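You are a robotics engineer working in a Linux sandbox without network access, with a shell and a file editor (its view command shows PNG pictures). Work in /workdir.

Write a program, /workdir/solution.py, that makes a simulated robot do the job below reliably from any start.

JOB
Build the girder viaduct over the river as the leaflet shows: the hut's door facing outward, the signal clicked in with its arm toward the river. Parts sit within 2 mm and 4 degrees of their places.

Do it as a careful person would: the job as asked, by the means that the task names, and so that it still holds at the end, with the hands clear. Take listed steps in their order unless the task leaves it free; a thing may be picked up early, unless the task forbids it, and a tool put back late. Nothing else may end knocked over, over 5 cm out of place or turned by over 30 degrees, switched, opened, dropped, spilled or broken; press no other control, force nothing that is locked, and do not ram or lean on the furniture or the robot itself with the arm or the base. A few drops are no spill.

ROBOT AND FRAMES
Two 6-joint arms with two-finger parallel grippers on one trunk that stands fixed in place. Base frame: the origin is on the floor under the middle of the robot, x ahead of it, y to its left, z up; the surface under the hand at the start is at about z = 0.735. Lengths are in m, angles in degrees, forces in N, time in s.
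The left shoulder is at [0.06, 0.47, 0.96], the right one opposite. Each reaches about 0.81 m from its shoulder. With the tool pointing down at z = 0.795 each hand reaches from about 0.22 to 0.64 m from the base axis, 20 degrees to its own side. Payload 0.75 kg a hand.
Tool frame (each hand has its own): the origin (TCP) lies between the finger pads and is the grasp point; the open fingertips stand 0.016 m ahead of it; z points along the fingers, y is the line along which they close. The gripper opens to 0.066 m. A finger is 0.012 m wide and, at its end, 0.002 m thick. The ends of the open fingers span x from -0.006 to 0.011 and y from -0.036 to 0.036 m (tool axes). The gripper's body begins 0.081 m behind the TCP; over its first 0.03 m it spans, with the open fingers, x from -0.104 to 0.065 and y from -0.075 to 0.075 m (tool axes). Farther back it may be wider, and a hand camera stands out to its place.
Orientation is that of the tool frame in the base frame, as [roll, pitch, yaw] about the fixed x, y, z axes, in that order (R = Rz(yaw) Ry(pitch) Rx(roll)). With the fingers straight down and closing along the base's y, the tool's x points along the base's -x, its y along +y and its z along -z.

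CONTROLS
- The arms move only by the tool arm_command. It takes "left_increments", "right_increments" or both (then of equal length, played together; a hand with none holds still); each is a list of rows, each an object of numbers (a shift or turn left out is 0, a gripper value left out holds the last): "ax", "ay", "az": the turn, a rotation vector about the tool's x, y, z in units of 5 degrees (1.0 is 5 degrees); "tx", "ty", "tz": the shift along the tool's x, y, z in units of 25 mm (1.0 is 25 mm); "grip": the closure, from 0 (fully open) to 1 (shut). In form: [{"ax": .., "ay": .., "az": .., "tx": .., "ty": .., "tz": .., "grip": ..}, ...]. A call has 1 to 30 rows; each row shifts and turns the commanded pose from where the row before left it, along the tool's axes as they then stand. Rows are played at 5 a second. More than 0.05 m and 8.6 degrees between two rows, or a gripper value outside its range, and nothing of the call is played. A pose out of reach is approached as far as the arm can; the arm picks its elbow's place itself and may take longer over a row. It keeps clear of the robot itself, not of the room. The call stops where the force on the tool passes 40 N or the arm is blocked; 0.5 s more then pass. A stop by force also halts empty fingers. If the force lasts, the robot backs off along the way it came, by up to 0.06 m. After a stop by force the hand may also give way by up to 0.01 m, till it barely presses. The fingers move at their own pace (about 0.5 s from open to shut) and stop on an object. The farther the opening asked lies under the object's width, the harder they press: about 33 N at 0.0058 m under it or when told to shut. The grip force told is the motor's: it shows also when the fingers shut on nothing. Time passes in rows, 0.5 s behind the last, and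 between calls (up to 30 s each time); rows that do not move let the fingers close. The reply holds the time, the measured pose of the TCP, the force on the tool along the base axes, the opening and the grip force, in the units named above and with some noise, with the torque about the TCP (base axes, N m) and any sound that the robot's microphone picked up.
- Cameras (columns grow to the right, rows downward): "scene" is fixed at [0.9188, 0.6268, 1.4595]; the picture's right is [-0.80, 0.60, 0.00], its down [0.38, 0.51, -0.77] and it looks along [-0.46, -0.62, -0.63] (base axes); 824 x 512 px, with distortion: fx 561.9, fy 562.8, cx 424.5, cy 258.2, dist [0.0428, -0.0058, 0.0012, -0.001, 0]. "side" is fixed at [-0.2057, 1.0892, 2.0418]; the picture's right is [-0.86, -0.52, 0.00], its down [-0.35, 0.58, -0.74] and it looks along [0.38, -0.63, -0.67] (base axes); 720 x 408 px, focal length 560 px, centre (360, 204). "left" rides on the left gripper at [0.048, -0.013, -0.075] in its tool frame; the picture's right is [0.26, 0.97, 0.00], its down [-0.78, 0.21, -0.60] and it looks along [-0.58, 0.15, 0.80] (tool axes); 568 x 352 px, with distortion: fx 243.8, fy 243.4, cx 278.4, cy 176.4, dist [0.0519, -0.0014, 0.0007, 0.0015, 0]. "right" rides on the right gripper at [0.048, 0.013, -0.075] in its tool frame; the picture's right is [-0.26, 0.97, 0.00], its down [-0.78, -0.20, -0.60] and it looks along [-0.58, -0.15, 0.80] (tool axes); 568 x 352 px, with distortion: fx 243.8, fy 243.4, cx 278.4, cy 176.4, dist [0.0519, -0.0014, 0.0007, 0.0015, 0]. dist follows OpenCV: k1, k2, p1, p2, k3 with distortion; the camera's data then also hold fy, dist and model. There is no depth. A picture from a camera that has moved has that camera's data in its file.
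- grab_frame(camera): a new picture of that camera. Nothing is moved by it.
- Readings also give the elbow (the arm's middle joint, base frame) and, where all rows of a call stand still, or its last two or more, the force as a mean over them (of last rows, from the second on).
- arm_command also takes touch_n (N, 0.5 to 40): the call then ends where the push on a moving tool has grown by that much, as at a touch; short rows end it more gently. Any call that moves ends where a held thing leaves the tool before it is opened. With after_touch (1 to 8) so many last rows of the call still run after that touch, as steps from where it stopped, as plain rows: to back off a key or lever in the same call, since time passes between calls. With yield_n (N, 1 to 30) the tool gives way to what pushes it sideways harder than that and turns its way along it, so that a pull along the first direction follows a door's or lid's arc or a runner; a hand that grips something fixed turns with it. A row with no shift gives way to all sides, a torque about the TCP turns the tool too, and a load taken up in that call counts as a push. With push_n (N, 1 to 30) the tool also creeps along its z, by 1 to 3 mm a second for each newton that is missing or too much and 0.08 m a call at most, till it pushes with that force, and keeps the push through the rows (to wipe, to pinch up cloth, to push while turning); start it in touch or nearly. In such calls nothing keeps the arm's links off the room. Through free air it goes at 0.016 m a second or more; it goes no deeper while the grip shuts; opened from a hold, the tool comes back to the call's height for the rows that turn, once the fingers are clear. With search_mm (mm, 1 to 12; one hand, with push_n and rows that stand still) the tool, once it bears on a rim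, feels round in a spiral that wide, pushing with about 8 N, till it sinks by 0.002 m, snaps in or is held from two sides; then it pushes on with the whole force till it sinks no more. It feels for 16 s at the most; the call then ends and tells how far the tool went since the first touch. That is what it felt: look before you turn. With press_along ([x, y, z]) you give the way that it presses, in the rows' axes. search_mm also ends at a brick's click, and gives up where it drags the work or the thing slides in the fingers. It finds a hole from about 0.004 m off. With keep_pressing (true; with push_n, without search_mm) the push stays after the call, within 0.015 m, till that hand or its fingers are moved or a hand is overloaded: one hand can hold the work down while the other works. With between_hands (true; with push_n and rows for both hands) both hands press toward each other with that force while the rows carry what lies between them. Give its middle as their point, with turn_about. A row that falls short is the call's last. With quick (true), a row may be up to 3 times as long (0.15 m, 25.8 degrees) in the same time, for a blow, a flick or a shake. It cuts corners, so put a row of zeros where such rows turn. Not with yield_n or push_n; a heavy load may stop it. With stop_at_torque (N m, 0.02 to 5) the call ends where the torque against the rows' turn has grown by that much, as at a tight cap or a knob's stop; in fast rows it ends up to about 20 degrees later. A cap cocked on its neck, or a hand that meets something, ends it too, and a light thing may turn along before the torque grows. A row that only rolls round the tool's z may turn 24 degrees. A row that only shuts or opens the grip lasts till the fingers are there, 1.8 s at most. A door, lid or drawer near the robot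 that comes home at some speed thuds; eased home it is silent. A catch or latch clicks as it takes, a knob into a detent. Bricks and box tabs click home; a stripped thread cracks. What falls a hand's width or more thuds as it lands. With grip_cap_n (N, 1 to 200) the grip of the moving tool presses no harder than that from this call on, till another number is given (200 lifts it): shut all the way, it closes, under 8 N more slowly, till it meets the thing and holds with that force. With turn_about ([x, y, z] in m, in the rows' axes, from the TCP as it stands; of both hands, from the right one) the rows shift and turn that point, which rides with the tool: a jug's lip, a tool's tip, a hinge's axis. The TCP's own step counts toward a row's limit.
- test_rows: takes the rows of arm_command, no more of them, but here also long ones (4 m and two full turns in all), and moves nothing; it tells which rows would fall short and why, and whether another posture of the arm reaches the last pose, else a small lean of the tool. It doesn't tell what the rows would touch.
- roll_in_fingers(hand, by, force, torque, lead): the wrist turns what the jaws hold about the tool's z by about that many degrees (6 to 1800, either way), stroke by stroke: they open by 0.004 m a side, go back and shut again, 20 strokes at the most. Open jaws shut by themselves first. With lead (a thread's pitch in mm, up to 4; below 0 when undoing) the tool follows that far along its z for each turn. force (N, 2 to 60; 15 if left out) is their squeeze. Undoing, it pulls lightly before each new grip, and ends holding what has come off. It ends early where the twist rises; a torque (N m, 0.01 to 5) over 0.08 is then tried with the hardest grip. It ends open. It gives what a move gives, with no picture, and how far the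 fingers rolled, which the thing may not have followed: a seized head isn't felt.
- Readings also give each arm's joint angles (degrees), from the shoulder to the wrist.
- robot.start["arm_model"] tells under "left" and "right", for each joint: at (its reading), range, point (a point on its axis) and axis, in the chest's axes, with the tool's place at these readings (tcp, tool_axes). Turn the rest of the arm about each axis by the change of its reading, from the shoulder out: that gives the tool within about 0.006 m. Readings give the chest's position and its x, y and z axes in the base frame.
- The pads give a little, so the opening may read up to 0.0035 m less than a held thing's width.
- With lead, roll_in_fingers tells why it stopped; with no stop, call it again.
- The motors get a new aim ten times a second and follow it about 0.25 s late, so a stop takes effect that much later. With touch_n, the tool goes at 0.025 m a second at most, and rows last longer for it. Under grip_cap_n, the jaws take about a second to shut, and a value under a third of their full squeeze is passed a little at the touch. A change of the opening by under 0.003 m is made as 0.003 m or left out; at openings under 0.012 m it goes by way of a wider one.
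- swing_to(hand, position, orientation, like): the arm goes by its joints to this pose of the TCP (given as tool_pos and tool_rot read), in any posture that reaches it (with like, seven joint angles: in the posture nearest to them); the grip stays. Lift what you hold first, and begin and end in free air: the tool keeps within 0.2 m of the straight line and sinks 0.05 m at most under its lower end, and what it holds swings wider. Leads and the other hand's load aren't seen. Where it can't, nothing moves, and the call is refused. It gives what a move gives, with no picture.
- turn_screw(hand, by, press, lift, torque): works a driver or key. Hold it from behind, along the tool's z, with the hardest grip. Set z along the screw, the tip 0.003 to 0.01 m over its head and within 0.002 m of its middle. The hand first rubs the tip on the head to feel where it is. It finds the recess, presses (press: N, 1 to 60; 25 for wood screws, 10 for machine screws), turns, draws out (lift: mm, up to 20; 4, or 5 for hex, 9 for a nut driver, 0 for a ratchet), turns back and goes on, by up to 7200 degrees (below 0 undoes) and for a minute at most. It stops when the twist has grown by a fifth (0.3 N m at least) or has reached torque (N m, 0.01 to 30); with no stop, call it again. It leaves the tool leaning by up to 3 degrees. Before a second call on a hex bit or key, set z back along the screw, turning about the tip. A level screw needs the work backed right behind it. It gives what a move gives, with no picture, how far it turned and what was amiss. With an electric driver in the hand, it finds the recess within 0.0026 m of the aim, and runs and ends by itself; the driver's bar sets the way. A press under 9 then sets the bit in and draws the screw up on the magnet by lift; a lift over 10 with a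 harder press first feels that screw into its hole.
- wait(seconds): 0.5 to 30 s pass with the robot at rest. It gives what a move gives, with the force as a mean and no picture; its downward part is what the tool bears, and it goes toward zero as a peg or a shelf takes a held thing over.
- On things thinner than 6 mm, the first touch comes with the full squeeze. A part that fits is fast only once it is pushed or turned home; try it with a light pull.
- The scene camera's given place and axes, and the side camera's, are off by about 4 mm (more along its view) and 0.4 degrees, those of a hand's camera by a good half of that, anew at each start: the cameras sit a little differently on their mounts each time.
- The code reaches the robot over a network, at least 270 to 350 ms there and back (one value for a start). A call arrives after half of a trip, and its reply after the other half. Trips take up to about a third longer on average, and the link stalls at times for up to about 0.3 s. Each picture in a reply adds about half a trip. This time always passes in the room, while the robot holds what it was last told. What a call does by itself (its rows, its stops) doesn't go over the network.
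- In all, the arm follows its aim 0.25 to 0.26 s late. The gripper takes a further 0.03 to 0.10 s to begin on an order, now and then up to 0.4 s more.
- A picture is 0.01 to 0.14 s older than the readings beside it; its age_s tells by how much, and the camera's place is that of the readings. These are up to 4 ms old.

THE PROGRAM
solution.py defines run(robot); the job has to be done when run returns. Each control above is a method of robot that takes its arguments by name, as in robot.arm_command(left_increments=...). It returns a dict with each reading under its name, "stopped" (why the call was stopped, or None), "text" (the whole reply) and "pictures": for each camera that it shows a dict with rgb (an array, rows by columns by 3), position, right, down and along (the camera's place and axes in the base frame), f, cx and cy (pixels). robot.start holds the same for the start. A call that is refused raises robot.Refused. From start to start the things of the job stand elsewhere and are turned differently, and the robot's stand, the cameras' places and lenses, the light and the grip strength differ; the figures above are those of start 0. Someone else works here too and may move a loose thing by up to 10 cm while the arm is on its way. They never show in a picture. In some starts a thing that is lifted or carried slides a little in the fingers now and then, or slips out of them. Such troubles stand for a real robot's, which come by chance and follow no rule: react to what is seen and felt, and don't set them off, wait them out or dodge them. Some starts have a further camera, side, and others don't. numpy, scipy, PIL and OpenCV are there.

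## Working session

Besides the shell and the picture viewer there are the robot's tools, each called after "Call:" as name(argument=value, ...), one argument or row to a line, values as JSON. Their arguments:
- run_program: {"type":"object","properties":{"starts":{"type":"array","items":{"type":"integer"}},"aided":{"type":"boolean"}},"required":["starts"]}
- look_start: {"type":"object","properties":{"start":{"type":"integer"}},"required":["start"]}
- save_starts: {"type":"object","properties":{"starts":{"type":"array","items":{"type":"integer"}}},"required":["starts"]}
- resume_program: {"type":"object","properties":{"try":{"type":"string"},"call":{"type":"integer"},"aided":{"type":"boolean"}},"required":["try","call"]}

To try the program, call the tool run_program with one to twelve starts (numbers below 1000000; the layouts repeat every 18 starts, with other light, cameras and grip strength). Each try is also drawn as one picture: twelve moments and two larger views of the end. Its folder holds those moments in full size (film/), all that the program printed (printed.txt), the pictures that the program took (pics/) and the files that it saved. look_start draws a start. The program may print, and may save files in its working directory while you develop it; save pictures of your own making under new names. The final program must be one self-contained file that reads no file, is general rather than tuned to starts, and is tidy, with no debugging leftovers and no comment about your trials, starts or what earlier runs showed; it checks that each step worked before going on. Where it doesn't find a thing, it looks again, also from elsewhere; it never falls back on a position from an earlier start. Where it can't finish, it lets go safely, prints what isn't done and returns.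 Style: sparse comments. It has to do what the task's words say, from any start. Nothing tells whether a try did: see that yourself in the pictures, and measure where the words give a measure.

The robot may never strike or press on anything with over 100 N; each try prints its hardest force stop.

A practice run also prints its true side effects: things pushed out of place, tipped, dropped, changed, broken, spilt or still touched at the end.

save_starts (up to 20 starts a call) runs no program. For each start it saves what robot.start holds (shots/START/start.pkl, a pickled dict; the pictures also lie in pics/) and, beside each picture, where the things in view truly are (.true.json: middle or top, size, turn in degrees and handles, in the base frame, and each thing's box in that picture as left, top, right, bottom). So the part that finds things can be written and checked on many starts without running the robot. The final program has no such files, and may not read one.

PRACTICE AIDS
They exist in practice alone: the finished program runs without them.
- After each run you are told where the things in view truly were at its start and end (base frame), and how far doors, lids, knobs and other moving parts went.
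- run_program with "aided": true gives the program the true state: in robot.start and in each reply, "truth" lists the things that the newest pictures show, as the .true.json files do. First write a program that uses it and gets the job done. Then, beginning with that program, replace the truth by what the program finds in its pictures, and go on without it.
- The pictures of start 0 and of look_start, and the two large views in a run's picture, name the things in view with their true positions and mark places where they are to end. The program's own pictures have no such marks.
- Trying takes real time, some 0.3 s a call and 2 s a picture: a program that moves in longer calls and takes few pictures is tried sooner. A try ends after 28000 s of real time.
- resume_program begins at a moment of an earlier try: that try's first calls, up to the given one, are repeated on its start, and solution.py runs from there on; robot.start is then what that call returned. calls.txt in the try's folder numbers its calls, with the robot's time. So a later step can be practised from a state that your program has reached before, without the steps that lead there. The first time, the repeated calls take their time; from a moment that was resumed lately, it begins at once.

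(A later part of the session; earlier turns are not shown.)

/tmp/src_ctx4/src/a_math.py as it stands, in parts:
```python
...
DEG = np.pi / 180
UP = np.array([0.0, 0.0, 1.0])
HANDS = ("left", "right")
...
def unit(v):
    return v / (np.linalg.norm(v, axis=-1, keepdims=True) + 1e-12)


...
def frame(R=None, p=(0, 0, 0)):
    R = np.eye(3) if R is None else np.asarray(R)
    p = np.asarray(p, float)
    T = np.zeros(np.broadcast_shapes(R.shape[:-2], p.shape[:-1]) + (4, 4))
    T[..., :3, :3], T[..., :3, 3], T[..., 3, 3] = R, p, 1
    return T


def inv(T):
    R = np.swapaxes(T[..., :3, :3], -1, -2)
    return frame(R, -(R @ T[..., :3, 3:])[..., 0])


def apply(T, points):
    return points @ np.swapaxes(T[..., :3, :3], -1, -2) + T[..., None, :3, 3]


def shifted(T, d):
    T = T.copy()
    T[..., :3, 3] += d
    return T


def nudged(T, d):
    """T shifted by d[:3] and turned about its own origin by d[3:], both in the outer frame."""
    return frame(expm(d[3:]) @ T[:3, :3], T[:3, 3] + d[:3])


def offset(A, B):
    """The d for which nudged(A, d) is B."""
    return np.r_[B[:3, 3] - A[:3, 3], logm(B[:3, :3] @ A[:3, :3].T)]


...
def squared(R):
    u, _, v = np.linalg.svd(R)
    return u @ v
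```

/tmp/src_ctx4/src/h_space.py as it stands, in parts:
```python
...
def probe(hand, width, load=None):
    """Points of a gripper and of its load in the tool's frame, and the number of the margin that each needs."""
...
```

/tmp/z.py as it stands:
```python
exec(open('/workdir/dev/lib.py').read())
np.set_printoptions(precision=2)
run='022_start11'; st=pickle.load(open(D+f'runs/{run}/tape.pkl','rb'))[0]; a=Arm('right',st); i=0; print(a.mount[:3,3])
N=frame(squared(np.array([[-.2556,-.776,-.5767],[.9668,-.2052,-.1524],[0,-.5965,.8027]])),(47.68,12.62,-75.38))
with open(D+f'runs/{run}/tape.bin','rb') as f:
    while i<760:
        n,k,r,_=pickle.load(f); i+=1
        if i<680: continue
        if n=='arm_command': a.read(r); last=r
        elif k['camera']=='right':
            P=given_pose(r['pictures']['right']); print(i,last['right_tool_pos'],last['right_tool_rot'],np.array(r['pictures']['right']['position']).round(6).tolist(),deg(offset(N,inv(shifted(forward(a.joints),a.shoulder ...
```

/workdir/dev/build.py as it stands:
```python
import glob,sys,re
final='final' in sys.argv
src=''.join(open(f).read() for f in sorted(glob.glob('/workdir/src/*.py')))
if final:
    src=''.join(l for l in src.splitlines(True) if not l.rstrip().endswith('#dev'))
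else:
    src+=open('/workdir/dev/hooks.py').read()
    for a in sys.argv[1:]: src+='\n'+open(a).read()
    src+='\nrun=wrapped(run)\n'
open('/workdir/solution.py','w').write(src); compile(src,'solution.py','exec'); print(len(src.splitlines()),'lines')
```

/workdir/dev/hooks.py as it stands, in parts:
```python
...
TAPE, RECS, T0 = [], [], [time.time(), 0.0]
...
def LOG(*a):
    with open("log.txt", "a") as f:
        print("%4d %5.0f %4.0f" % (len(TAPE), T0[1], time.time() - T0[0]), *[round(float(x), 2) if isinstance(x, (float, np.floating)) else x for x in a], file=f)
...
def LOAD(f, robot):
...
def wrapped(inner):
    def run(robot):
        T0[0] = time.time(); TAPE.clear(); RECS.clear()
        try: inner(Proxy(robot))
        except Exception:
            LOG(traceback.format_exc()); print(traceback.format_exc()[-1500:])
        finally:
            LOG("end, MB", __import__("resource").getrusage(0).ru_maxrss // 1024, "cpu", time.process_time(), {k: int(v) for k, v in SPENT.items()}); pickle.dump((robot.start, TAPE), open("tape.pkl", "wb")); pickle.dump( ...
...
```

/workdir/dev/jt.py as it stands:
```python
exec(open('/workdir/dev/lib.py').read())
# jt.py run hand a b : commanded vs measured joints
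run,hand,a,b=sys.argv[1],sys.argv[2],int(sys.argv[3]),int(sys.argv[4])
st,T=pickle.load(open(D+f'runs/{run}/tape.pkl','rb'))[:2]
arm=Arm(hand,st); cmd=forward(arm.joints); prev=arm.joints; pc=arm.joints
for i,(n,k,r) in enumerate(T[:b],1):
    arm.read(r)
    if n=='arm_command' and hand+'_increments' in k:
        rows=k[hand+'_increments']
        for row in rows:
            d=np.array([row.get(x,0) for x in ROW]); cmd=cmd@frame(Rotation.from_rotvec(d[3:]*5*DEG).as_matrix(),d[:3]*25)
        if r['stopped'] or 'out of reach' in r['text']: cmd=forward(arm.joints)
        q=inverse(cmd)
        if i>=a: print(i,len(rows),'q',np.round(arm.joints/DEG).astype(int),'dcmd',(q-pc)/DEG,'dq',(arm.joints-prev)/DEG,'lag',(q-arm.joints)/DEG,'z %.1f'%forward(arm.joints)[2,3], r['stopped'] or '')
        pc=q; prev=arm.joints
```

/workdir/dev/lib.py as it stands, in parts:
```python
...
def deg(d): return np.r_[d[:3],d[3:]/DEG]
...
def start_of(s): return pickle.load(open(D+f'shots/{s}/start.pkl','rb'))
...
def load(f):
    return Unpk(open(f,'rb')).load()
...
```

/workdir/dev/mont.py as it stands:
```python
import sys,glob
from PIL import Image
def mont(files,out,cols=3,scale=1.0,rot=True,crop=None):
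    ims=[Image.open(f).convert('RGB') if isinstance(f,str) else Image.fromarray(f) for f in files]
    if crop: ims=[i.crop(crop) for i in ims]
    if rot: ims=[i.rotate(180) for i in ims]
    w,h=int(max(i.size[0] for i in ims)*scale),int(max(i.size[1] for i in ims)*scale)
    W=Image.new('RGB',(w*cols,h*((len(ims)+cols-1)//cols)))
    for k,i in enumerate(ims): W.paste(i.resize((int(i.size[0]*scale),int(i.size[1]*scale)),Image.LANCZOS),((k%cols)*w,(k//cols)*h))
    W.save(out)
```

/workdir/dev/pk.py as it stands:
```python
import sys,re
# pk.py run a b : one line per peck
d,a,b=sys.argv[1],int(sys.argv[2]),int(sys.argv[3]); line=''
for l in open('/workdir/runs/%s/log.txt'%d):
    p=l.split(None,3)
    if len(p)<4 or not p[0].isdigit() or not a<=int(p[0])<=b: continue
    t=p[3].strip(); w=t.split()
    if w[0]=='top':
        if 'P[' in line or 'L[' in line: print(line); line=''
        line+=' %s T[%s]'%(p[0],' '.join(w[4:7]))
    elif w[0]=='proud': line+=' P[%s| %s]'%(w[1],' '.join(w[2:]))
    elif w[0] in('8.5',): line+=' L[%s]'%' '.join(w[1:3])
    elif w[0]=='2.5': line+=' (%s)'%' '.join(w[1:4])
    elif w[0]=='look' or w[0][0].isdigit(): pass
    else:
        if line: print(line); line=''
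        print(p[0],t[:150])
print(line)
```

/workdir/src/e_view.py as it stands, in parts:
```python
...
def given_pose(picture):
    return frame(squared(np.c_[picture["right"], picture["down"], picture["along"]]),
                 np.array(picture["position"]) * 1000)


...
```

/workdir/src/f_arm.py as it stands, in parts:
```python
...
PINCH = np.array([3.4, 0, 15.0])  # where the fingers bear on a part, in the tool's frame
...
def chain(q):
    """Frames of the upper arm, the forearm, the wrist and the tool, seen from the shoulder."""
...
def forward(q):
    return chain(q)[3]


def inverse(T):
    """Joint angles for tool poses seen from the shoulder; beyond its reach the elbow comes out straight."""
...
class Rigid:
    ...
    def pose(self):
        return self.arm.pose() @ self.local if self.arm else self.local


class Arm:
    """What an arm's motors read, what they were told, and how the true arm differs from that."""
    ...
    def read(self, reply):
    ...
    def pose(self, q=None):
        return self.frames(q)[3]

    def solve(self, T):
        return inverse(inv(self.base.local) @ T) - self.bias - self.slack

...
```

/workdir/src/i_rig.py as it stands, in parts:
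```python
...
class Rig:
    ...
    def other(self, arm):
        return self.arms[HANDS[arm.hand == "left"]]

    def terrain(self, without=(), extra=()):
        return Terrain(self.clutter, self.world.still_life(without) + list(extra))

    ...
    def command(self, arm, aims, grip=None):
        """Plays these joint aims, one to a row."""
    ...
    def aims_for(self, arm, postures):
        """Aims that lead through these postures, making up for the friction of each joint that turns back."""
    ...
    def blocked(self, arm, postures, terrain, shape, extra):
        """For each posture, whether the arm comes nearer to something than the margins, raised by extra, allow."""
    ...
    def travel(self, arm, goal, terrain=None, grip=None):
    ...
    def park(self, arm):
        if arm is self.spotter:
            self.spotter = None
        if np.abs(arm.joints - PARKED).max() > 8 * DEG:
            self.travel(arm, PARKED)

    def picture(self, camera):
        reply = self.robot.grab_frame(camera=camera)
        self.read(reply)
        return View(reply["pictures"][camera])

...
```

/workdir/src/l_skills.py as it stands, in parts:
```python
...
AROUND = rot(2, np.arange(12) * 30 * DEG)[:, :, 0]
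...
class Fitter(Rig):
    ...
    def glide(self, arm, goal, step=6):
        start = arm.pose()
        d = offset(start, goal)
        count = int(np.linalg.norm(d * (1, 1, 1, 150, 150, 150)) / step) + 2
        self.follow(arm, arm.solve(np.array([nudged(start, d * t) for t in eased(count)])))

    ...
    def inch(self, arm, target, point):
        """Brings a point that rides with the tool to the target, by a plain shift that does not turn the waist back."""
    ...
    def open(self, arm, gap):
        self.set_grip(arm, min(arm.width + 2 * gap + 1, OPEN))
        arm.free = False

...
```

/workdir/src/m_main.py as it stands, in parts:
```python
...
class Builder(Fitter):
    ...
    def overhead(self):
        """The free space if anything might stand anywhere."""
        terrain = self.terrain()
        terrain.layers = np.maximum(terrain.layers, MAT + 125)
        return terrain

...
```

```bash
cd /workdir; sed -i 's/if i<680: continue/if n=="arm_command": a.read(r); last=r\n        if i<680: continue/' /tmp/z.py; python /tmp/z.py | cut -c1-170
```

```text
[ 48.01  13.14 -75.55]
680 [0.5122, -0.023, 0.9313] [-158.8, 42.2, -110.1] [0.4482, -0.0834, 0.948] [-0.58  0.47  0.32 -0.06  0.02 -0.02]
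686 [0.512, -0.023, 0.9311] [-158.8, 42.1, -110.1] [0.4482, -0.0834, 0.9479] [-0.59  0.31  0.44 -0.06 -0.06  0.02]
689 [0.512, -0.023, 0.931] [-158.9, 42.1, -110.1] [0.4482, -0.0833, 0.9478] [-0.66  0.5   0.51  0.03 -0.05  0.01]
694 [0.512, -0.023, 0.9308] [-158.9, 42.1, -110.1] [0.4482, -0.0833, 0.9477] [-0.73  0.47  0.44  0.03 -0.04  0.01]
700 [0.512, -0.023, 0.9307] [-158.9, 42.1, -110.1] [0.4481, -0.0833, 0.9475] [-0.63  0.58  0.45  0.02 -0.03  0.02]
706 [0.5123, -0.0231, 0.9307] [-158.9, 42.1, -110.1] [0.4481, -0.0833, 0.9475] [-0.63  0.87  0.33  0.01 -0.03  0.02]
709 [0.5122, -0.0231, 0.9306] [-158.9, 42.1, -110.1] [0.4481, -0.0833, 0.9474] [-0.65  0.79  0.39  0.01 -0.02  0.02]
715 [0.5122, -0.023, 0.9306] [-158.9, 42.1, -110.1] [0.4481, -0.0833, 0.9474] [-0.58  0.74  0.34  0.01 -0.02  0.02]
721 [0.5122, -0.023, 0.9305] [-158.9, 42.1, -110.1] [0.4481, -0.0833, 0.9473] [-0.58  0.74  0.34  0.   -0.01  0.02]
727 [0.5122, -0.023, 0.9305] [-158.9, 42.1, -110.1] [0.4481, -0.0833, 0.9473] [-0.58  0.74  0.34  0.   -0.01  0.02]
730 [0.5122, -0.023, 0.9304] [-158.9, 42.1, -110.1] [0.4481, -0.0833, 0.9472] [-0.58  0.74  0.34  0.   -0.01  0.02]
736 [0.5122, -0.023, 0.9304] [-158.9, 42.1, -110.2] [0.4481, -0.0833, 0.9472] [-0.53  0.59  0.35 -0.07 -0.03 -0.05]
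742 [0.5122, -0.023, 0.9304] [-158.9, 42.1, -110.2] [0.4481, -0.0833, 0.9472] [-0.53  0.59  0.35 -0.07 -0.03 -0.05]
746 [0.5122, -0.023, 0.9304] [-158.9, 42.1, -110.2] [0.4481, -0.0832, 0.9472] [-0.6   0.65  0.4  -0.07 -0.03 -0.05]
752 [0.5122, -0.023, 0.9303] [-158.9, 42.1, -110.2] [0.4481, -0.0832, 0.9472] [-0.67  0.62  0.33 -0.07 -0.03 -0.05]
758 [0.5122, -0.023, 0.9303] [-158.9, 42.1, -110.2] [0.4481, -0.0832, 0.9472] [-0.67  0.62  0.33 -0.07 -0.03 -0.05]
```

```bash
cd /workdir; cat > /tmp/z.py <<'P'
exec(open('/workdir/dev/lib.py').read())
np.set_printoptions(precision=3)
NM={h:frame(squared(np.array([[s*.2556,-.776,-.5767],[.9668,s*.2052,s*.1524],[0,-.5965,.8027]])),(47.68,-s*12.62,-75.38)) for h,s in (('left',1),('right',-1))}
rows=[]; allr=[]
for run in sorted(os.listdir(D+'runs')):
    if not run.startswith('022'): continue
    st=pickle.load(open(D+f'runs/{run}/tape.pkl','rb'))[0]; arms={h:Arm(h,st) for h in HANDS}
    since={h:0 for h in HANDS}; seen={h:None for h in HANDS}
    with open(D+f'runs/{run}/tape.bin','rb') as f:
        while True:
            try: n,k,r,_=pickle.load(f)
            except EOFError: break
            if n=='arm_command':
                lastmove=[h for h in HANDS if h+'_increments' in k][0]; fresh={h:True for h in HANDS}; last=r
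                a=arms[lastmove]; a.read(r); J=np.array(r[lastmove+'_joint angles'])
                allr.append(np.r_[a.joints,J,1000*np.array(r[lastmove+'_elbow'])-a.shoulder])
                for a in arms.values(): a.read(r)
            else:
                h=k['camera']
                if h in HANDS and since[h]>4 and fresh[h]:
                    a=arms[h]; C=shifted(given_pose(r['pictures'][h])@inv(NM[h]),-a.shoulder); fresh[h]=False
                    if seen[h] is None or np.abs(seen[h]-a.joints).max()>DEG:
                        seen[h]=a.joints; rows.append(np.r_[inverse(C),a.joints,last[h+'_joint angles'],1000*np.array(last[h+'_elbow'])-a.shoulder])
            for h in HANDS: since[h]=0 if n=='arm_command' and lastmove==h else since[h]+1
pickle.dump((np.array(rows),np.array(allr)),open('/tmp/rd.pkl','wb'))
print(len(rows),len(allr)); print(np.array(allr)[5:8]/np.r_[[DEG]*6,[1]*10])
P
python /tmp/z.py | cut -c1-170
```

```text
65 7113
[[ -70.416   41.432   65.747   58.209   62.362   91.466   70.4     41.5      0.      65.7    -58.2     62.4    -91.5     81.9   -229.     185.1  ]
 [  -9.915   22.728   86.394    6.179   74.471  125.597    9.9     22.8      0.      86.3     -6.3     74.5   -125.6    168.9    -29.9    253.   ]
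 [  14.542   15.401   94.824  -14.442   79.871  139.71   -14.5     15.5      0.      94.7     14.4     79.8   -139.7    133.1     33.9    273.1  ]]
```

```bash
cd /workdir; cat > /tmp/z2.py <<'P'
exec(open('/workdir/dev/lib.py').read())
np.set_printoptions(precision=3)
R,A=pickle.load(open('/tmp/rd.pkl','rb'))
def J6(J): return J[:,[0,1,3,4,5,6]]*np.array([-1,1,1,-1,1,-1])*DEG
def sd(X): return np.median(X,0), 1.48*np.median(np.abs(X-np.median(X,0)),0)
def off(a,b): return np.array([deg(offset(x,y)) for x,y in zip(forward(a),forward(b))])
qt,qj,el=A[:,:6],J6(A[:,6:13]),A[:,13:]
print('all: joints-tool deg',*sd((qj-qt)/DEG)); print('  tcp',*sd(off(qt,qj)))
E=lambda q: chain(q)[1][:,:3,3]
print('elbow - tool',*sd(el-E(qt)),'\nelbow - joints',*sd(el-E(qj)),'\n|elbow|',*sd(np.linalg.norm(el,axis=1)[:,None]))
qc,qt,qj,el=R[:,:6],R[:,6:12],J6(R[:,12:19]),R[:,19:]
print('idle: cam-tool',*sd((qc-qt)/DEG),'\n cam-joints',*sd((qc-qj)/DEG)); print(' tcp cam-tool',*sd(off(qt,qc)),'\n tcp cam-joints',*sd(off(qj,qc)),'\n tcp joints-tool',*sd(off(qt,qj)))
print('elbow-cam',*sd(el-E(qc)))
print(start_of(0)['arm_model']['left'])
P
python /tmp/z2.py | cut -c1-900
```

```text
all: joints-tool deg [-0.024  0.097 -0.123 -0.012  0.036  0.059] [0.097 0.057 0.087 0.148 0.08  0.144]
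  tcp [ 0.262 -0.366 -0.253 -0.006 -0.008 -0.034] [0.271 0.845 0.421 0.121 0.071 0.109]
elbow - tool [-0.036 -0.017 -0.108] [0.378 0.376 0.405] 
elbow - joints [-0.269  0.425  0.305] [0.384 0.986 0.408] 
|elbow| [305.845] [0.343]
idle: cam-tool [ 0.012  0.054 -0.081 -0.001 -0.01   0.032] [0.053 0.065 0.111 0.111 0.082 0.142] 
 cam-joints [78.393 -0.041  0.046  0.01  -0.06  -0.123] [55.323  0.061  0.114 40.837  0.069 38.041]
 tcp cam-tool [ 0.108  0.007  0.023  0.019  0.01  -0.007] [0.369 0.418 0.168 0.056 0.037 0.068] 
 tcp cam-joints [ -0.003 844.787   0.267  -0.011  -0.033  29.363] [  0.378 360.439   0.491  40.537   0.092  64.31 ] 
 tcp joints-tool [   0.127 -844.098   -0.272   -0.002    0.011  -29.428] [  0.275 362.087   0.46   40.626   0.063  64.309]
elbow-cam [-0.208 -0.085  0.125] [0.227 0.489 0.483]
{'at': [55.45, 32.68, 0.0, 60.96, 0.05, 87.33, 55.1], 'range': [[-175.0, 175.0], [-104.0, 70.0], [0.0, 0.0], [2.0, 178.0], [-175.0, 175.0], [-105.0, 126.0], [-175.0, 175.0]], 'point': [[0.06, 0.47, -0.048], [0.06, 0.47, 0.0], [0.06, 0.47, 0.0], [0.1803, 0.2953, 0.2204], [0.2935, 0.1309, 0.2077], [0.3501, 0.0487, 0.2013], [0.349, 0.0501, 0.0966]], 'axis': [[0.0, 0.0, -1.0], [0.8237, 0.5671, 0.0], [0.0, 0.0, 0.0], [0.8237, 0.5671, 0.0], [-0.5659, 0.822, 0.0635], [0.8236, 0.5671, -0.0009], [0.0104, -0.0135, 0.9999]], 'slides': [False, False, False, False, False, False, False], 'tcp': [0.3481, 0.0514, 0.0016], 'tool_axes': [[-0.9999, 0.0052, 0.0096], [0.0053, 0.9999, 0.0134], [-0.0096, 0.0135, -0.9999]]}
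```

```bash
cd /workdir; cat > /tmp/z2.py <<'P'
exec(open('/workdir/dev/lib.py').read())
np.set_printoptions(precision=3)
R,A=pickle.load(open('/tmp/rd.pkl','rb'))
def J6(J,q):
    J=J[:,[0,1,3,4,5,6]]*DEG; s=np.array([-1,1,1,-1,1,-1]); left=np.abs(J*s-q).sum(1)<np.abs(J-q).sum(1)
    return np.where(left[:,None],J*s,J),left
def sd(X): return np.mean(X,0), np.std(X,0)
def off(a,b): return np.array([deg(offset(np.eye(4),inv(x)@y)) for x,y in zip(forward(a),forward(b))])
qt,el=A[:,:6],A[:,13:]; qj,left=J6(A[:,6:13],qt); E=lambda q: chain(q)[1][:,:3,3]
for nm,k in (('left',left),('right',~left)):
    print(nm,k.sum(),'joints-tool deg',*sd((qj-qt)[k]/DEG)); print('  tcp(base)',*sd((forward(qj)-forward(qt))[k,:3,3]),'\n elbow-tool',*sd((el-E(qt))[k]),'elbow-joints',*sd((el-E(qj))[k]))
qc,qt,el=R[:,:6],R[:,6:12],R[:,19:]; qj,left=J6(R[:,12:19],qt)
print('idle: cam-tool',*sd((qc-qt)/DEG),'\n cam-joints',*sd((qc-qj)/DEG),'\n joints-tool',*sd((qj-qt)/DEG)); print(' tcp cam-tool',*sd(off(qt,qc)),'\n tcp cam-joints',*sd(off(qj,qc)),'\n tcp joints-tool',*sd(off(qt,qj)))
P
python /tmp/z2.py | cut -c1-900
```

```text
left 4326 joints-tool deg [ 0.006  0.095 -0.125  0.001  0.029  0.046] [0.036 0.061 0.105 0.074 0.083 0.073]
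  tcp(base) [ 0.275 -0.097 -0.269] [0.268 0.316 0.395] 
 elbow-tool [-0.046 -0.001 -0.103] [0.327 0.327 0.397] elbow-joints [-0.287  0.098  0.3  ] [0.341 0.352 0.38 ]
right 2787 joints-tool deg [ 0.007  0.108 -0.147 -0.014  0.043 -0.024] [0.037 0.077 0.143 0.084 0.092 0.085]
  tcp(base) [ 0.239  0.214 -0.251] [0.264 0.312 0.394] 
 elbow-tool [-0.023 -0.047 -0.149] [0.328 0.319 0.474] elbow-joints [-0.248 -0.217  0.294] [0.338 0.343 0.379]
idle: cam-tool [ 0.005  0.056 -0.1   -0.003  0.008  0.022] [0.05  0.091 0.176 0.14  0.108 0.158] 
 cam-joints [ 0.004 -0.045  0.037  0.017 -0.058  0.024] [0.061 0.079 0.151 0.145 0.094 0.158] 
 joints-tool [ 0.001  0.1   -0.137 -0.02   0.066 -0.002] [0.033 0.058 0.087 0.107 0.076 0.121]
 tcp cam-tool [-0.133  0.009  0.211  0.    -0.018  0.016] [0.289 0.419 0.249 0.052 0.054 0.052] 
 tcp cam-joints [-0.124  0.001 -0.139  0.001 -0.069  0.037] [0.504 0.532 0.357 0.054 0.059 0.081] 
 tcp joints-tool [-0.009  0.008  0.35  -0.001  0.051 -0.022] [0.372 0.368 0.298 0.048 0.057 0.069]
```

```bash
cd /workdir
cat > exp/e11.py <<'P'
from scipy.optimize import nnls
class Exp(Builder):
    def line_up2(self, arm, goal, back, sides):
        q = arm.solve(goal)
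        starts = arm.solve(np.array([shifted(goal, back + side) for side in sides]))
        runs, straight = q - starts, q - arm.solve(shifted(goal, back))
        merit = np.where(np.abs(straight) > 0.4 * DEG, runs * np.sign(straight), np.abs(runs))
        k = np.argmax((merit / (0.15, 0.4, 0.6, 1, 0.6, 1))[:, [0, 1, 2, 4]].min(1))
        start, top = starts[k], starts[k] - np.sign(runs[k]) * np.maximum(np.array([0.3, 1.3, 0.8, 0.5, 0.5, 0.6]) * DEG, 0.8 * np.abs(runs[k]))
        rise = max(0, (arm.pose(start) - arm.pose())[:3, 3] @ unit(back))
        clear = arm.solve(shifted(arm.pose(), rise * unit(back)))
        legs = [np.linspace(a, b, 2 + int(np.abs(b - a).max() / (2.5 * DEG)) + 1)[1:] for a, b in ((arm.joints, clear), (clear, top))]
        aims = self.aims_for(arm, np.concatenate(legs[int(rise == 0):] + [np.linspace(top, start, 7)]))
        a, b = forward(aims[-2:])
        centred = inverse(nudged(b, np.r_[0, 0, 0, 0.27 * DEG * unit(offset(a, b)[3:])]))
        self.command(arm, np.insert(aims, -1, centred, 0))
        return sides[k]
    def inch2(self, arm, target, point, row, wz):
        move = target - apply(arm.pose(arm.arrival), point[None])[0]
        A = forward(arm.aim)
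        J = np.linalg.inv((inverse(shifted(np.array([A] * 3), np.eye(3) * 0.1)) - arm.aim)[:, :3].T) * np.sign(arm.drag[:3])
        W = np.array([1, 1, wz])
        move = J @ nnls(J * W[:, None], move * W)[0]
        shares = np.linspace(0, 1, 2 + int(np.linalg.norm(move) / row))[1:]
        self.command(arm, np.array([inverse(shifted(A, move * t)) for t in shares]))
def run(robot):
    G = pickle.load(open("/workdir/dev/goals.pkl", "rb"))
    best = None
    for s in G:
        st = pickle.load(open("/workdir/shots/%d/start.pkl" % s, "rb"))
        d = np.abs(np.float32(st["pictures"]["scene"]["rgb"]).mean() - np.float32(robot.start["pictures"]["scene"]["rgb"]).mean()) + np.abs(np.array(st["pictures"]["scene"]["position"]) - robot.start["pictures"]["scene"]["position"]).sum() * 1000
        if best is None or d < best[0]: best = d, s
    s = best[1]; LOG("start", best)
    rig = LOAD("022_start%d/s0" % s, robot); rig.__class__ = Exp
    for arm in rig.arms.values():
        arm.read({k: v for k, v in robot.start.items() if k != "pictures"}); arm.aim = arm.arrival = arm.joints; arm.drag = np.zeros(6); arm.free = True
    for arm in rig.arms.values(): rig.rise(arm, rig.overhead())
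    for arm in rig.arms.values(): rig.park(arm)
    rng = np.random.default_rng(s); goals = G[s]; out = []; noise = []
    order = [k for k in (0, 1, 2, 3, 4, 5, 6, 9, 13, 14) if k < len(goals)]
    order = [order[k] for k in sorted(rng.permutation(len(order))[:7])]
    for n, k in enumerate(order):
        kind, hand, q = goals[k]; arm = rig.arms[hand]
        goal = shifted(arm.pose(q), 12 * UP)
        h = {"tall pier": 65, "low pier": 49, "abutment": 56}.get(kind, 14)
        point = PINCH - h * goal[2, :3]; foot = apply(goal, point[None])[0]
        try:
            rig.park(rig.other(arm))
            if rig.blocked(arm, arm.solve(goal)[None], rig.terrain(), probe(hand, 10), 2)[0]: continue
            rig.travel(arm, arm.solve(shifted(goal, 30 * UP)), grip=10)
            if n < 2:
                for m in range(12):
                    rig.glide(arm, shifted(goal, 22 * UP + rng.normal(size=3) * (1 if m % 4 else 4)))
                    a = arm.joints; rig.read(robot.wait(seconds=0.5)); b = arm.joints
                    rig.picture(hand); c = arm.joints; call = len(TAPE); rig.read(robot.wait(seconds=0.5))
                    noise.append((hand, call, a, b, c, arm.joints))
            for m in range(20):
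                v = m % 5
                size = 4 if v == 4 else 2.6
                side = (rig.line_up if v == 0 else rig.line_up2)(arm, goal, 13 * UP, size * AROUND)
                rig.read(robot.wait(seconds=0.6))
                trace = [np.r_[19, apply(arm.pose(arm.arrival), point[None])[0] - foot + 6 * UP, arm.arrival]]
                for height in (14.5, 11.5, 8.5, 6) if v in (0, 3) else (14.5, 11.5, 9, 7.3, 6):
                    share = (max(height - 7, 0) / 12) ** 1.5 if v == 0 else ((height - 6) / 13) ** (1.5 if v in (2, 4) else 1)
                    target = foot + (height - 6) * UP + side * share
                    rig.inch(arm, target, point) if v == 0 else rig.inch2(arm, target, point, 3.5 if v == 3 else 1.2, 0.35)
                    trace.append(np.r_[height, apply(arm.pose(), point[None])[0] - foot + 6 * UP, arm.joints])
                out.append((s, kind, hand, v, side, arm.drag.copy(), np.array(trace)))
            rig.glide(arm, shifted(goal, 30 * UP))
        except Trouble as t: LOG("TROUBLE", t)
        pickle.dump((out, noise), open("exp.pkl", "wb"))
    for arm in rig.arms.values(): rig.park(arm)
P
sed -i 's/print(traceback.format_exc()\[-1500:\])/print(traceback.format_exc()[-350:])/' dev/hooks.py; python dev/build.py exp/e11.py
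```

```text
2548 lines
```

Call:
run_program(
  starts=[1,2,4,5,6,7,9,11,12],
)

```text
start 1: the program ran to its end; ended at 1716 s after 1049 calls; force stops 0; side effects: none; picture: runs/023_start1/film.png
truly, at the start (base frame, m): tall pier middle [0.574, 0.295, 0.78], turned -69.0 degrees; low pier middle [0.386, 0.418, 0.748], turned -87.0 degrees; abutment middle [0.535, -0.24, 0.78], turned 90.0 degrees; abutment middle [0.406, -0.392, 0.778], turned -146.0 degrees; long girder middle [0.345, 0.0, 0.757], turned -90.0 degrees; short girder middle [0.345, 0.14, 0.757], turned -90.0 degrees; short girder middle [0.309, -0.134, 0.757], turned -76.0 degrees; long girder middle [0.393, 0.0, 0.757], turned -90.0 degrees; short girder middle [0.393, 0.14, 0.757], turned -90.0 degrees; short girder middle [0.629, -0.254, 0.757], turned -29.0 degrees; long track deck middle [0.355, 0.28, 0.75], turned -90.0 degrees; short track deck middle [0.339, -0.366, 0.75], turned 92.0 degrees; short track deck middle [0.459, -0.245, 0.75], turned 101.0 degrees; brick hut middle [0.488, 0.223, 0.765], turned -18.0 degrees; semaphore signal middle [0.44, 0.248, 0.798], turned -90.0 degrees; river scene middle [0.505, 0.0, 0.766], turned -90.0 degrees
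truly, at the end (base frame, m): tall pier middle [0.574, 0.295, 0.78], turned -69.0 degrees; low pier middle [0.386, 0.418, 0.748], turned -87.0 degrees; abutment middle [0.535, -0.24, 0.78], turned 90.0 degrees; abutment middle [0.406, -0.392, 0.778], turned -146.0 degrees; long girder middle [0.345, 0.0, 0.757], turned -90.0 degrees; short girder middle [0.345, 0.14, 0.757], turned -90.0 degrees; short girder middle [0.309, -0.134, 0.757], turned -76.0 degrees; long girder middle [0.393, 0.0, 0.757], turned -90.0 degrees; short girder middle [0.393, 0.14, 0.757], turned -90.0 degrees; short girder middle [0.629, -0.254, 0.757], turned -29.0 degrees; long track deck middle [0.355, 0.28, 0.75], turned -90.0 degrees; short track deck middle [0.339, -0.366, 0.75], turned 92.0 degrees; short track deck middle [0.459, -0.245, 0.75], turned 101.0 degrees; brick hut middle [0.488, 0.223, 0.765], turned -18.0 degrees; semaphore signal middle [0.44, 0.248, 0.798], turned -90.0 degrees; green club t-shirt middle [0.433, -0.53, 0.765], its own corners (two of the hem, then the upper outer ends) [[0.356, -0.509, 0.737], [0.422, -0.559, 0.74], [0.421, -0.616, 0.736], [0.378, -0.441, 0.736]], the middle of its top edge [0.532, -0.555, 0.744], 18% lying open

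start 2: the program ran to its end; ended at 1793 s after 1051 calls; force stops 0; side effects: none; picture: runs/023_start2/film.png
truly, at the start (base frame, m): tall pier middle [0.621, 0.412, 0.78], turned 108.0 degrees; low pier middle [0.674, 0.322, 0.772], turned 39.0 degrees; abutment middle [0.485, -0.172, 0.78], turned 89.0 degrees; abutment middle [0.618, -0.315, 0.78], turned 34.0 degrees; long girder middle [0.395, 0.05, 0.757], turned -90.0 degrees; short girder middle [0.472, 0.163, 0.757], turned -88.0 degrees; short girder middle [0.395, -0.09, 0.757], turned -90.0 degrees; long girder middle [0.351, 0.068, 0.757], turned 81.0 degrees; short girder middle [0.398, 0.357, 0.757], turned 11.0 degrees; short girder middle [0.443, -0.09, 0.757], turned -90.0 degrees; long track deck middle [0.48, 0.42, 0.75], turned -177.0 degrees; short track deck middle [0.4, -0.225, 0.75], turned -90.0 degrees; short track deck middle [0.518, -0.299, 0.75], turned -67.0 degrees; brick hut middle [0.369, 0.234, 0.765], turned 173.0 degrees; semaphore signal middle [0.49, 0.298, 0.798], turned -90.0 degrees; river scene middle [0.555, 0.05, 0.766], turned -90.0 degrees
truly, at the end (base frame, m): tall pier middle [0.621, 0.412, 0.78], turned 108.0 degrees; low pier middle [0.674, 0.322, 0.772], turned 39.0 degrees; abutment middle [0.485, -0.172, 0.78], turned 89.0 degrees; abutment middle [0.618, -0.315, 0.78], turned 34.0 degrees; long girder middle [0.395, 0.05, 0.757], turned -90.0 degrees; short girder middle [0.472, 0.163, 0.757], turned -88.0 degrees; short girder middle [0.395, -0.09, 0.757], turned -90.0 degrees; long girder middle [0.351, 0.068, 0.757], turned 81.0 degrees; short girder middle [0.398, 0.357, 0.757], turned 11.0 degrees; short girder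 middle [0.443, -0.09, 0.757], turned -90.0 degrees; long track deck middle [0.48, 0.42, 0.75], turned -177.0 degrees; short track deck middle [0.4, -0.225, 0.75], turned -90.0 degrees; short track deck middle [0.518, -0.299, 0.75], turned -67.0 degrees; brick hut middle [0.369, 0.234, 0.765], turned 173.0 degrees; semaphore signal middle [0.49, 0.298, 0.798], turned -90.0 degrees; green club t-shirt middle [0.484, -0.48, 0.765], its own corners (two of the hem, then the upper outer ends) [[0.406, -0.459, 0.737], [0.472, -0.509, 0.74], [0.471, -0.566, 0.736], [0.428, -0.391, 0.736]], the middle of its top edge [0.582, -0.505, 0.744], 18% lying open

start 4: the program ran to its end; ended at 1796 s after 1048 calls; force stops 0; side effects: none; picture: runs/023_start4/film.png
truly, at the start (base frame, m): tall pier middle [0.383, 0.276, 0.78], turned 172.0 degrees; low pier middle [0.45, 0.343, 0.772], turned 87.0 degrees; abutment middle [0.535, -0.19, 0.78], turned 90.0 degrees; abutment middle [0.613, -0.326, 0.78], turned -30.0 degrees; long girder middle [0.345, 0.05, 0.757], turned -90.0 degrees; short girder middle [0.345, 0.19, 0.757], turned -90.0 degrees; short girder middle [0.373, -0.096, 0.757], turned -86.0 degrees; long girder middle [0.422, 0.113, 0.757], turned 92.0 degrees; short girder middle [0.307, 0.162, 0.757], turned -110.0 degrees; short girder middle [0.419, -0.083, 0.757], turned -84.0 degrees; long track deck middle [0.467, 0.422, 0.75], turned -171.0 degrees; short track deck middle [0.539, -0.31, 0.75], turned 103.0 degrees; short track deck middle [0.435, -0.225, 0.75], turned -90.0 degrees; brick hut middle [0.572, 0.425, 0.765], turned -78.0 degrees; semaphore signal middle [0.44, 0.298, 0.798], turned -90.0 degrees; river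 scene middle [0.505, 0.05, 0.766], turned -90.0 degrees
truly, at the end (base frame, m): tall pier middle [0.383, 0.276, 0.78], turned 172.0 degrees; low pier middle [0.45, 0.343, 0.772], turned 87.0 degrees; abutment middle [0.535, -0.19, 0.78], turned 90.0 degrees; abutment middle [0.613, -0.326, 0.78], turned -30.0 degrees; long girder middle [0.345, 0.05, 0.757], turned -90.0 degrees; short girder middle [0.345, 0.19, 0.757], turned -90.0 degrees; short girder middle [0.373, -0.096, 0.757], turned -86.0 degrees; long girder middle [0.422, 0.113, 0.757], turned 92.0 degrees; short girder middle [0.307, 0.162, 0.757], turned -110.0 degrees; short girder middle [0.419, -0.083, 0.757], turned -84.0 degrees; long track deck middle [0.467, 0.422, 0.75], turned -171.0 degrees; short track deck middle [0.539, -0.31, 0.75], turned 103.0 degrees; short track deck middle [0.435, -0.225, 0.75], turned -90.0 degrees; brick hut middle [0.572, 0.425, 0.765], turned -78.0 degrees; semaphore signal middle [0.44, 0.298, 0.798], turned -90.0 degrees; green club t-shirt middle [0.434, -0.48, 0.765], its own corners (two of the hem, then the upper outer ends) [[0.356, -0.459, 0.737], [0.422, -0.509, 0.74], [0.421, -0.566, 0.736], [0.378, -0.391, 0.736]], the middle of its top edge [0.532, -0.505, 0.744], 18% lying open

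start 5: the program ran to its end; ended at 1675 s after 1047 calls; force stops 0; side effects: none; picture: runs/023_start5/film.png
truly, at the start (base frame, m): tall pier middle [0.568, 0.375, 0.78], turned -89.0 degrees; low pier middle [0.56, 0.429, 0.772], turned -79.0 degrees; abutment middle [0.535, -0.19, 0.78], turned 90.0 degrees; abutment middle [0.357, -0.321, 0.78], turned -40.0 degrees; long girder middle [0.307, 0.245, 0.757], turned 89.0 degrees; short girder middle [0.481, 0.376, 0.757], turned -95.0 degrees; short girder middle [0.305, -0.106, 0.757], turned 85.0 degrees; long girder middle [0.393, 0.05, 0.757], turned -90.0 degrees; short girder middle [0.526, 0.3, 0.757], turned 87.0 degrees; short girder middle [0.419, -0.026, 0.757], turned 87.0 degrees; long track deck middle [0.351, 0.419, 0.75], turned 107.0 degrees; short track deck middle [0.387, -0.203, 0.75], turned 5.0 degrees; short track deck middle [0.579, -0.327, 0.75], turned -9.0 degrees; brick hut middle [0.599, 0.318, 0.765], turned -137.0 degrees; semaphore signal middle [0.44, 0.298, 0.798], turned -90.0 degrees; river scene middle [0.505, 0.05, 0.766], turned -90.0 degrees
truly, at the end (base frame, m): tall pier middle [0.568, 0.375, 0.78], turned -89.0 degrees; low pier middle [0.56, 0.429, 0.772], turned -79.0 degrees; abutment middle [0.535, -0.19, 0.78], turned 90.0 degrees; abutment middle [0.357, -0.321, 0.78], turned -40.0 degrees; long girder middle [0.307, 0.245, 0.757], turned 89.0 degrees; short girder middle [0.481, 0.376, 0.757], turned -95.0 degrees; short girder middle [0.305, -0.106, 0.757], turned 85.0 degrees; long girder middle [0.393, 0.05, 0.757], turned -90.0 degrees; short girder middle [0.526, 0.3, 0.757], turned 87.0 degrees; short girder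 middle [0.419, -0.026, 0.757], turned 87.0 degrees; long track deck middle [0.351, 0.419, 0.75], turned 107.0 degrees; short track deck middle [0.387, -0.203, 0.75], turned 5.0 degrees; short track deck middle [0.579, -0.327, 0.75], turned -9.0 degrees; brick hut middle [0.599, 0.318, 0.765], turned -137.0 degrees; semaphore signal middle [0.44, 0.298, 0.798], turned -90.0 degrees; green club t-shirt middle [0.434, -0.48, 0.765], its own corners (two of the hem, then the upper outer ends) [[0.356, -0.459, 0.737], [0.422, -0.509, 0.74], [0.421, -0.566, 0.736], [0.378, -0.391, 0.736]], the middle of its top edge [0.532, -0.505, 0.744], 18% lying open

start 6: the program ran to its end; ended at 1768 s after 1048 calls; force stops 0; side effects: none; picture: runs/023_start6/film.png
truly, at the start (base frame, m): tall pier middle [0.504, 0.418, 0.78], turned 147.0 degrees; low pier middle [0.523, 0.516, 0.748], turned 101.0 degrees; abutment middle [0.554, -0.137, 0.78], turned -45.0 degrees; abutment middle [0.539, -0.295, 0.777], turned -165.0 degrees; long girder middle [0.345, 0.1, 0.757], turned -90.0 degrees; short girder middle [0.311, 0.238, 0.757], turned -107.0 degrees; short girder middle [0.345, -0.04, 0.757], turned -90.0 degrees; long girder middle [0.393, 0.1, 0.757], turned -90.0 degrees; short girder middle [0.392, 0.335, 0.757], turned -93.0 degrees; short girder middle [0.393, -0.04, 0.757], turned -90.0 degrees; long track deck middle [0.375, 0.473, 0.75], turned -79.0 degrees; short track deck middle [0.328, -0.16, 0.75], turned -124.0 degrees; short track deck middle [0.435, -0.175, 0.75], turned -90.0 degrees; brick hut middle [0.448, 0.457, 0.765], turned 92.0 degrees; semaphore signal middle [0.44, 0.348, 0.798], turned -90.0 degrees;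 river scene middle [0.505, 0.1, 0.766], turned -90.0 degrees
truly, at the end (base frame, m): tall pier middle [0.504, 0.418, 0.78], turned 147.0 degrees; low pier middle [0.523, 0.516, 0.748], turned 101.0 degrees; abutment middle [0.554, -0.137, 0.78], turned -45.0 degrees; abutment middle [0.539, -0.295, 0.777], turned -165.0 degrees; long girder middle [0.345, 0.1, 0.757], turned -90.0 degrees; short girder middle [0.311, 0.238, 0.757], turned -107.0 degrees; short girder middle [0.345, -0.04, 0.757], turned -90.0 degrees; long girder middle [0.393, 0.1, 0.757], turned -90.0 degrees; short girder middle [0.392, 0.335, 0.757], turned -93.0 degrees; short girder middle [0.393, -0.04, 0.757], turned -90.0 degrees; long track deck middle [0.375, 0.473, 0.75], turned -79.0 degrees; short track deck middle [0.328, -0.16, 0.75], turned -124.0 degrees; short track deck middle [0.435, -0.175, 0.75], turned -90.0 degrees; brick hut middle [0.448, 0.457, 0.765], turned 92.0 degrees; semaphore signal middle [0.44, 0.348, 0.798], turned -90.0 degrees; green club t-shirt middle [0.433, -0.43, 0.765], its own corners (two of the hem, then the upper outer ends) [[0.356, -0.409, 0.737], [0.422, -0.459, 0.74], [0.421, -0.516, 0.736], [0.378, -0.341, 0.736]], the middle of its top edge [0.532, -0.455, 0.744], 18% lying open

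start 7: the program ran to its end; ended at 1723 s after 1050 calls; force stops 0; side effects: none; picture: runs/023_start7/film.png
truly, at the start (base frame, m): tall pier middle [0.591, 0.372, 0.78], turned 89.0 degrees; low pier middle [0.499, 0.374, 0.772], turned -51.0 degrees; abutment middle [0.535, -0.24, 0.78], turned 90.0 degrees; abutment middle [0.613, -0.44, 0.754], turned 102.0 degrees; long girder middle [0.345, 0.0, 0.757], turned -90.0 degrees; short girder middle [0.345, 0.14, 0.757], turned -90.0 degrees; short girder middle [0.308, -0.127, 0.757], turned -107.0 degrees; long girder middle [0.305, 0.09, 0.757], turned -76.0 degrees; short girder middle [0.393, 0.14, 0.757], turned -90.0 degrees; short girder middle [0.43, -0.225, 0.757], turned 32.0 degrees; long track deck middle [0.332, 0.311, 0.75], turned 107.0 degrees; short track deck middle [0.327, -0.345, 0.75], turned 112.0 degrees; short track deck middle [0.436, -0.355, 0.75], turned -144.0 degrees; brick hut middle [0.438, 0.353, 0.765], turned 79.0 degrees; semaphore signal middle [0.44, 0.248, 0.798], turned -90.0 degrees; river scene middle [0.505, 0.0, 0.766], turned -90.0 degrees
truly, at the end (base frame, m): tall pier middle [0.591, 0.372, 0.78], turned 89.0 degrees; low pier middle [0.499, 0.374, 0.772], turned -51.0 degrees; abutment middle [0.535, -0.24, 0.78], turned 90.0 degrees; abutment middle [0.613, -0.44, 0.754], turned 102.0 degrees; long girder middle [0.345, 0.0, 0.757], turned -90.0 degrees; short girder middle [0.345, 0.14, 0.757], turned -90.0 degrees; short girder middle [0.308, -0.127, 0.757], turned -107.0 degrees; long girder middle [0.305, 0.09, 0.757], turned -76.0 degrees; short girder middle [0.393, 0.14, 0.757], turned -90.0 degrees; short girder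 middle [0.43, -0.225, 0.757], turned 32.0 degrees; long track deck middle [0.332, 0.311, 0.75], turned 107.0 degrees; short track deck middle [0.327, -0.345, 0.75], turned 112.0 degrees; short track deck middle [0.436, -0.355, 0.75], turned -144.0 degrees; brick hut middle [0.438, 0.353, 0.765], turned 79.0 degrees; semaphore signal middle [0.44, 0.248, 0.798], turned -90.0 degrees; green club t-shirt middle [0.433, -0.53, 0.765], its own corners (two of the hem, then the upper outer ends) [[0.356, -0.509, 0.737], [0.422, -0.559, 0.74], [0.421, -0.616, 0.736], [0.378, -0.441, 0.736]], the middle of its top edge [0.532, -0.555, 0.744], 18% lying open

start 9: the program ran to its end; ended at 1757 s after 1049 calls; force stops 0; side effects: none; picture: runs/023_start9/film.png
truly, at the start (base frame, m): tall pier middle [0.67, 0.353, 0.78], turned -46.0 degrees; low pier middle [0.599, 0.28, 0.772], turned 5.0 degrees; abutment middle [0.585, -0.24, 0.78], turned 90.0 degrees; abutment middle [0.662, -0.314, 0.78], turned 25.0 degrees; long girder middle [0.418, 0.12, 0.757], turned 88.0 degrees; short girder middle [0.395, 0.14, 0.757], turned -90.0 degrees; short girder middle [0.367, -0.216, 0.757], turned -86.0 degrees; long girder middle [0.36, 0.092, 0.757], turned 82.0 degrees; short girder middle [0.523, 0.357, 0.757], turned -19.0 degrees; short girder middle [0.443, -0.14, 0.757], turned -90.0 degrees; long track deck middle [0.405, 0.28, 0.75], turned -90.0 degrees; short track deck middle [0.41, -0.313, 0.75], turned 16.0 degrees; short track deck middle [0.538, -0.327, 0.75], turned -160.0 degrees; brick hut middle [0.395, 0.378, 0.765], turned 108.0 degrees; semaphore signal middle [0.49, 0.248, 0.798], turned -90.0 degrees; river scene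 middle [0.555, 0.0, 0.766], turned -90.0 degrees
truly, at the end (base frame, m): tall pier middle [0.67, 0.353, 0.78], turned -46.0 degrees; low pier middle [0.599, 0.28, 0.772], turned 5.0 degrees; abutment middle [0.585, -0.24, 0.78], turned 90.0 degrees; abutment middle [0.662, -0.314, 0.78], turned 25.0 degrees; long girder middle [0.418, 0.12, 0.757], turned 88.0 degrees; short girder middle [0.395, 0.14, 0.757], turned -90.0 degrees; short girder middle [0.367, -0.216, 0.757], turned -86.0 degrees; long girder middle [0.36, 0.092, 0.757], turned 82.0 degrees; short girder middle [0.523, 0.357, 0.757], turned -19.0 degrees; short girder middle [0.443, -0.14, 0.757], turned -90.0 degrees; long track deck middle [0.405, 0.28, 0.75], turned -90.0 degrees; short track deck middle [0.41, -0.313, 0.75], turned 16.0 degrees; short track deck middle [0.538, -0.327, 0.75], turned -160.0 degrees; brick hut middle [0.395, 0.378, 0.765], turned 108.0 degrees; semaphore signal middle [0.49, 0.248, 0.798], turned -90.0 degrees; green club t-shirt middle [0.483, -0.53, 0.765], its own corners (two of the hem, then the upper outer ends) [[0.406, -0.509, 0.737], [0.472, -0.559, 0.74], [0.471, -0.616, 0.736], [0.428, -0.441, 0.736]], the middle of its top edge [0.582, -0.555, 0.744], 18% lying open

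start 11: the program ran to its end; ended at 1750 s after 1044 calls; force stops 0; side effects: none; picture: runs/023_start11/film.png
truly, at the start (base frame, m): tall pier middle [0.535, 0.461, 0.78], turned 166.0 degrees; low pier middle [0.676, 0.528, 0.772], turned 149.0 degrees; abutment middle [0.717, -0.166, 0.78], turned 14.0 degrees; abutment middle [0.634, -0.093, 0.78], turned 97.0 degrees; long girder middle [0.445, 0.15, 0.757], turned -90.0 degrees; short girder middle [0.445, 0.29, 0.757], turned -90.0 degrees; short girder middle [0.41, 0.047, 0.757], turned -108.0 degrees; long girder middle [0.493, 0.15, 0.757], turned -90.0 degrees; short girder middle [0.41, 0.511, 0.757], turned -96.0 degrees; short girder middle [0.508, -0.048, 0.757], turned 73.0 degrees; long track deck middle [0.455, 0.43, 0.75], turned -90.0 degrees; short track deck middle [0.45, -0.125, 0.75], turned -90.0 degrees; short track deck middle [0.529, -0.212, 0.75], turned -84.0 degrees; brick hut middle [0.518, 0.573, 0.751], turned -80.0 degrees; semaphore signal middle [0.54, 0.398, 0.798], turned -90.0 degrees; river scene middle [0.605, 0.15, 0.766], turned -90.0 degrees
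truly, at the end (base frame, m): tall pier middle [0.535, 0.461, 0.78], turned 166.0 degrees; low pier middle [0.676, 0.528, 0.772], turned 149.0 degrees; abutment middle [0.717, -0.166, 0.78], turned 14.0 degrees; abutment middle [0.634, -0.093, 0.78], turned 97.0 degrees; long girder middle [0.445, 0.15, 0.757], turned -90.0 degrees; short girder middle [0.445, 0.29, 0.757], turned -90.0 degrees; short girder middle [0.41, 0.047, 0.757], turned -108.0 degrees; long girder middle [0.493, 0.15, 0.757], turned -90.0 degrees; short girder middle [0.41, 0.511, 0.757], turned -96.0 degrees; short girder middle [0.508, -0.048, 0.757], turned 73.0 degrees; long track deck middle [0.455, 0.43, 0.75], turned -90.0 degrees; short track deck middle [0.45, -0.125, 0.75], turned -90.0 degrees; short track deck middle [0.529, -0.212, 0.75], turned -84.0 degrees; brick hut middle [0.518, 0.573, 0.751], turned -80.0 degrees; semaphore signal middle [0.54, 0.398, 0.798], turned -90.0 degrees; green club t-shirt middle [0.533, -0.38, 0.765], its own corners (two of the hem, then the upper outer ends) [[0.456, -0.359, 0.737], [0.522, -0.409, 0.74], [0.521, -0.466, 0.736], [0.478, -0.291, 0.736]], the middle of its top edge [0.632, -0.405, 0.744], 18% lying open

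start 12: the program ran to its end; ended at 1748 s after 1040 calls; force stops 0; side effects: none; picture: runs/023_start12/film.png
truly, at the start (base frame, m): tall pier middle [0.362, 0.467, 0.78], turned -170.0 degrees; low pier middle [0.365, 0.345, 0.772], turned 24.0 degrees; abutment middle [0.585, -0.14, 0.78], turned 90.0 degrees; abutment middle [0.647, -0.247, 0.78], turned -13.0 degrees; long girder middle [0.395, 0.1, 0.757], turned -90.0 degrees; short girder middle [0.438, 0.435, 0.757], turned 157.0 degrees; short girder middle [0.4, -0.116, 0.757], turned -27.0 degrees; long girder middle [0.363, 0.19, 0.757], turned -80.0 degrees; short girder middle [0.443, 0.24, 0.757], turned -90.0 degrees; short girder middle [0.368, -0.014, 0.757], turned 81.0 degrees; long track deck middle [0.58, 0.493, 0.747], turned -180.0 degrees; short track deck middle [0.384, -0.181, 0.75], turned -7.0 degrees; short track deck middle [0.423, -0.262, 0.75], turned 5.0 degrees; brick hut middle [0.671, 0.367, 0.765], turned -75.0 degrees; semaphore signal middle [0.49, 0.348, 0.798], turned -90.0 degrees; river scene middle [0.555, 0.1, 0.766], turned -90.0 degrees
truly, at the end (base frame, m): tall pier middle [0.362, 0.467, 0.78], turned -170.0 degrees; low pier middle [0.365, 0.345, 0.772], turned 24.0 degrees; abutment middle [0.585, -0.14, 0.78], turned 90.0 degrees; abutment middle [0.647, -0.247, 0.78], turned -13.0 degrees; long girder middle [0.395, 0.1, 0.757], turned -90.0 degrees; short girder middle [0.438, 0.435, 0.757], turned 157.0 degrees; short girder middle [0.4, -0.116, 0.757], turned -27.0 degrees; long girder middle [0.363, 0.19, 0.757], turned -80.0 degrees; short girder middle [0.443, 0.24, 0.757], turned -90.0 degrees; short girder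 middle [0.368, -0.014, 0.757], turned 81.0 degrees; long track deck middle [0.58, 0.493, 0.747], turned -180.0 degrees; short track deck middle [0.384, -0.181, 0.75], turned -7.0 degrees; short track deck middle [0.423, -0.262, 0.75], turned 5.0 degrees; brick hut middle [0.671, 0.367, 0.765], turned -75.0 degrees; semaphore signal middle [0.49, 0.348, 0.798], turned -90.0 degrees; green club t-shirt middle [0.483, -0.43, 0.765], its own corners (two of the hem, then the upper outer ends) [[0.406, -0.409, 0.737], [0.472, -0.459, 0.74], [0.471, -0.516, 0.736], [0.428, -0.341, 0.736]], the middle of its top edge [0.582, -0.455, 0.744], 18% lying open
```

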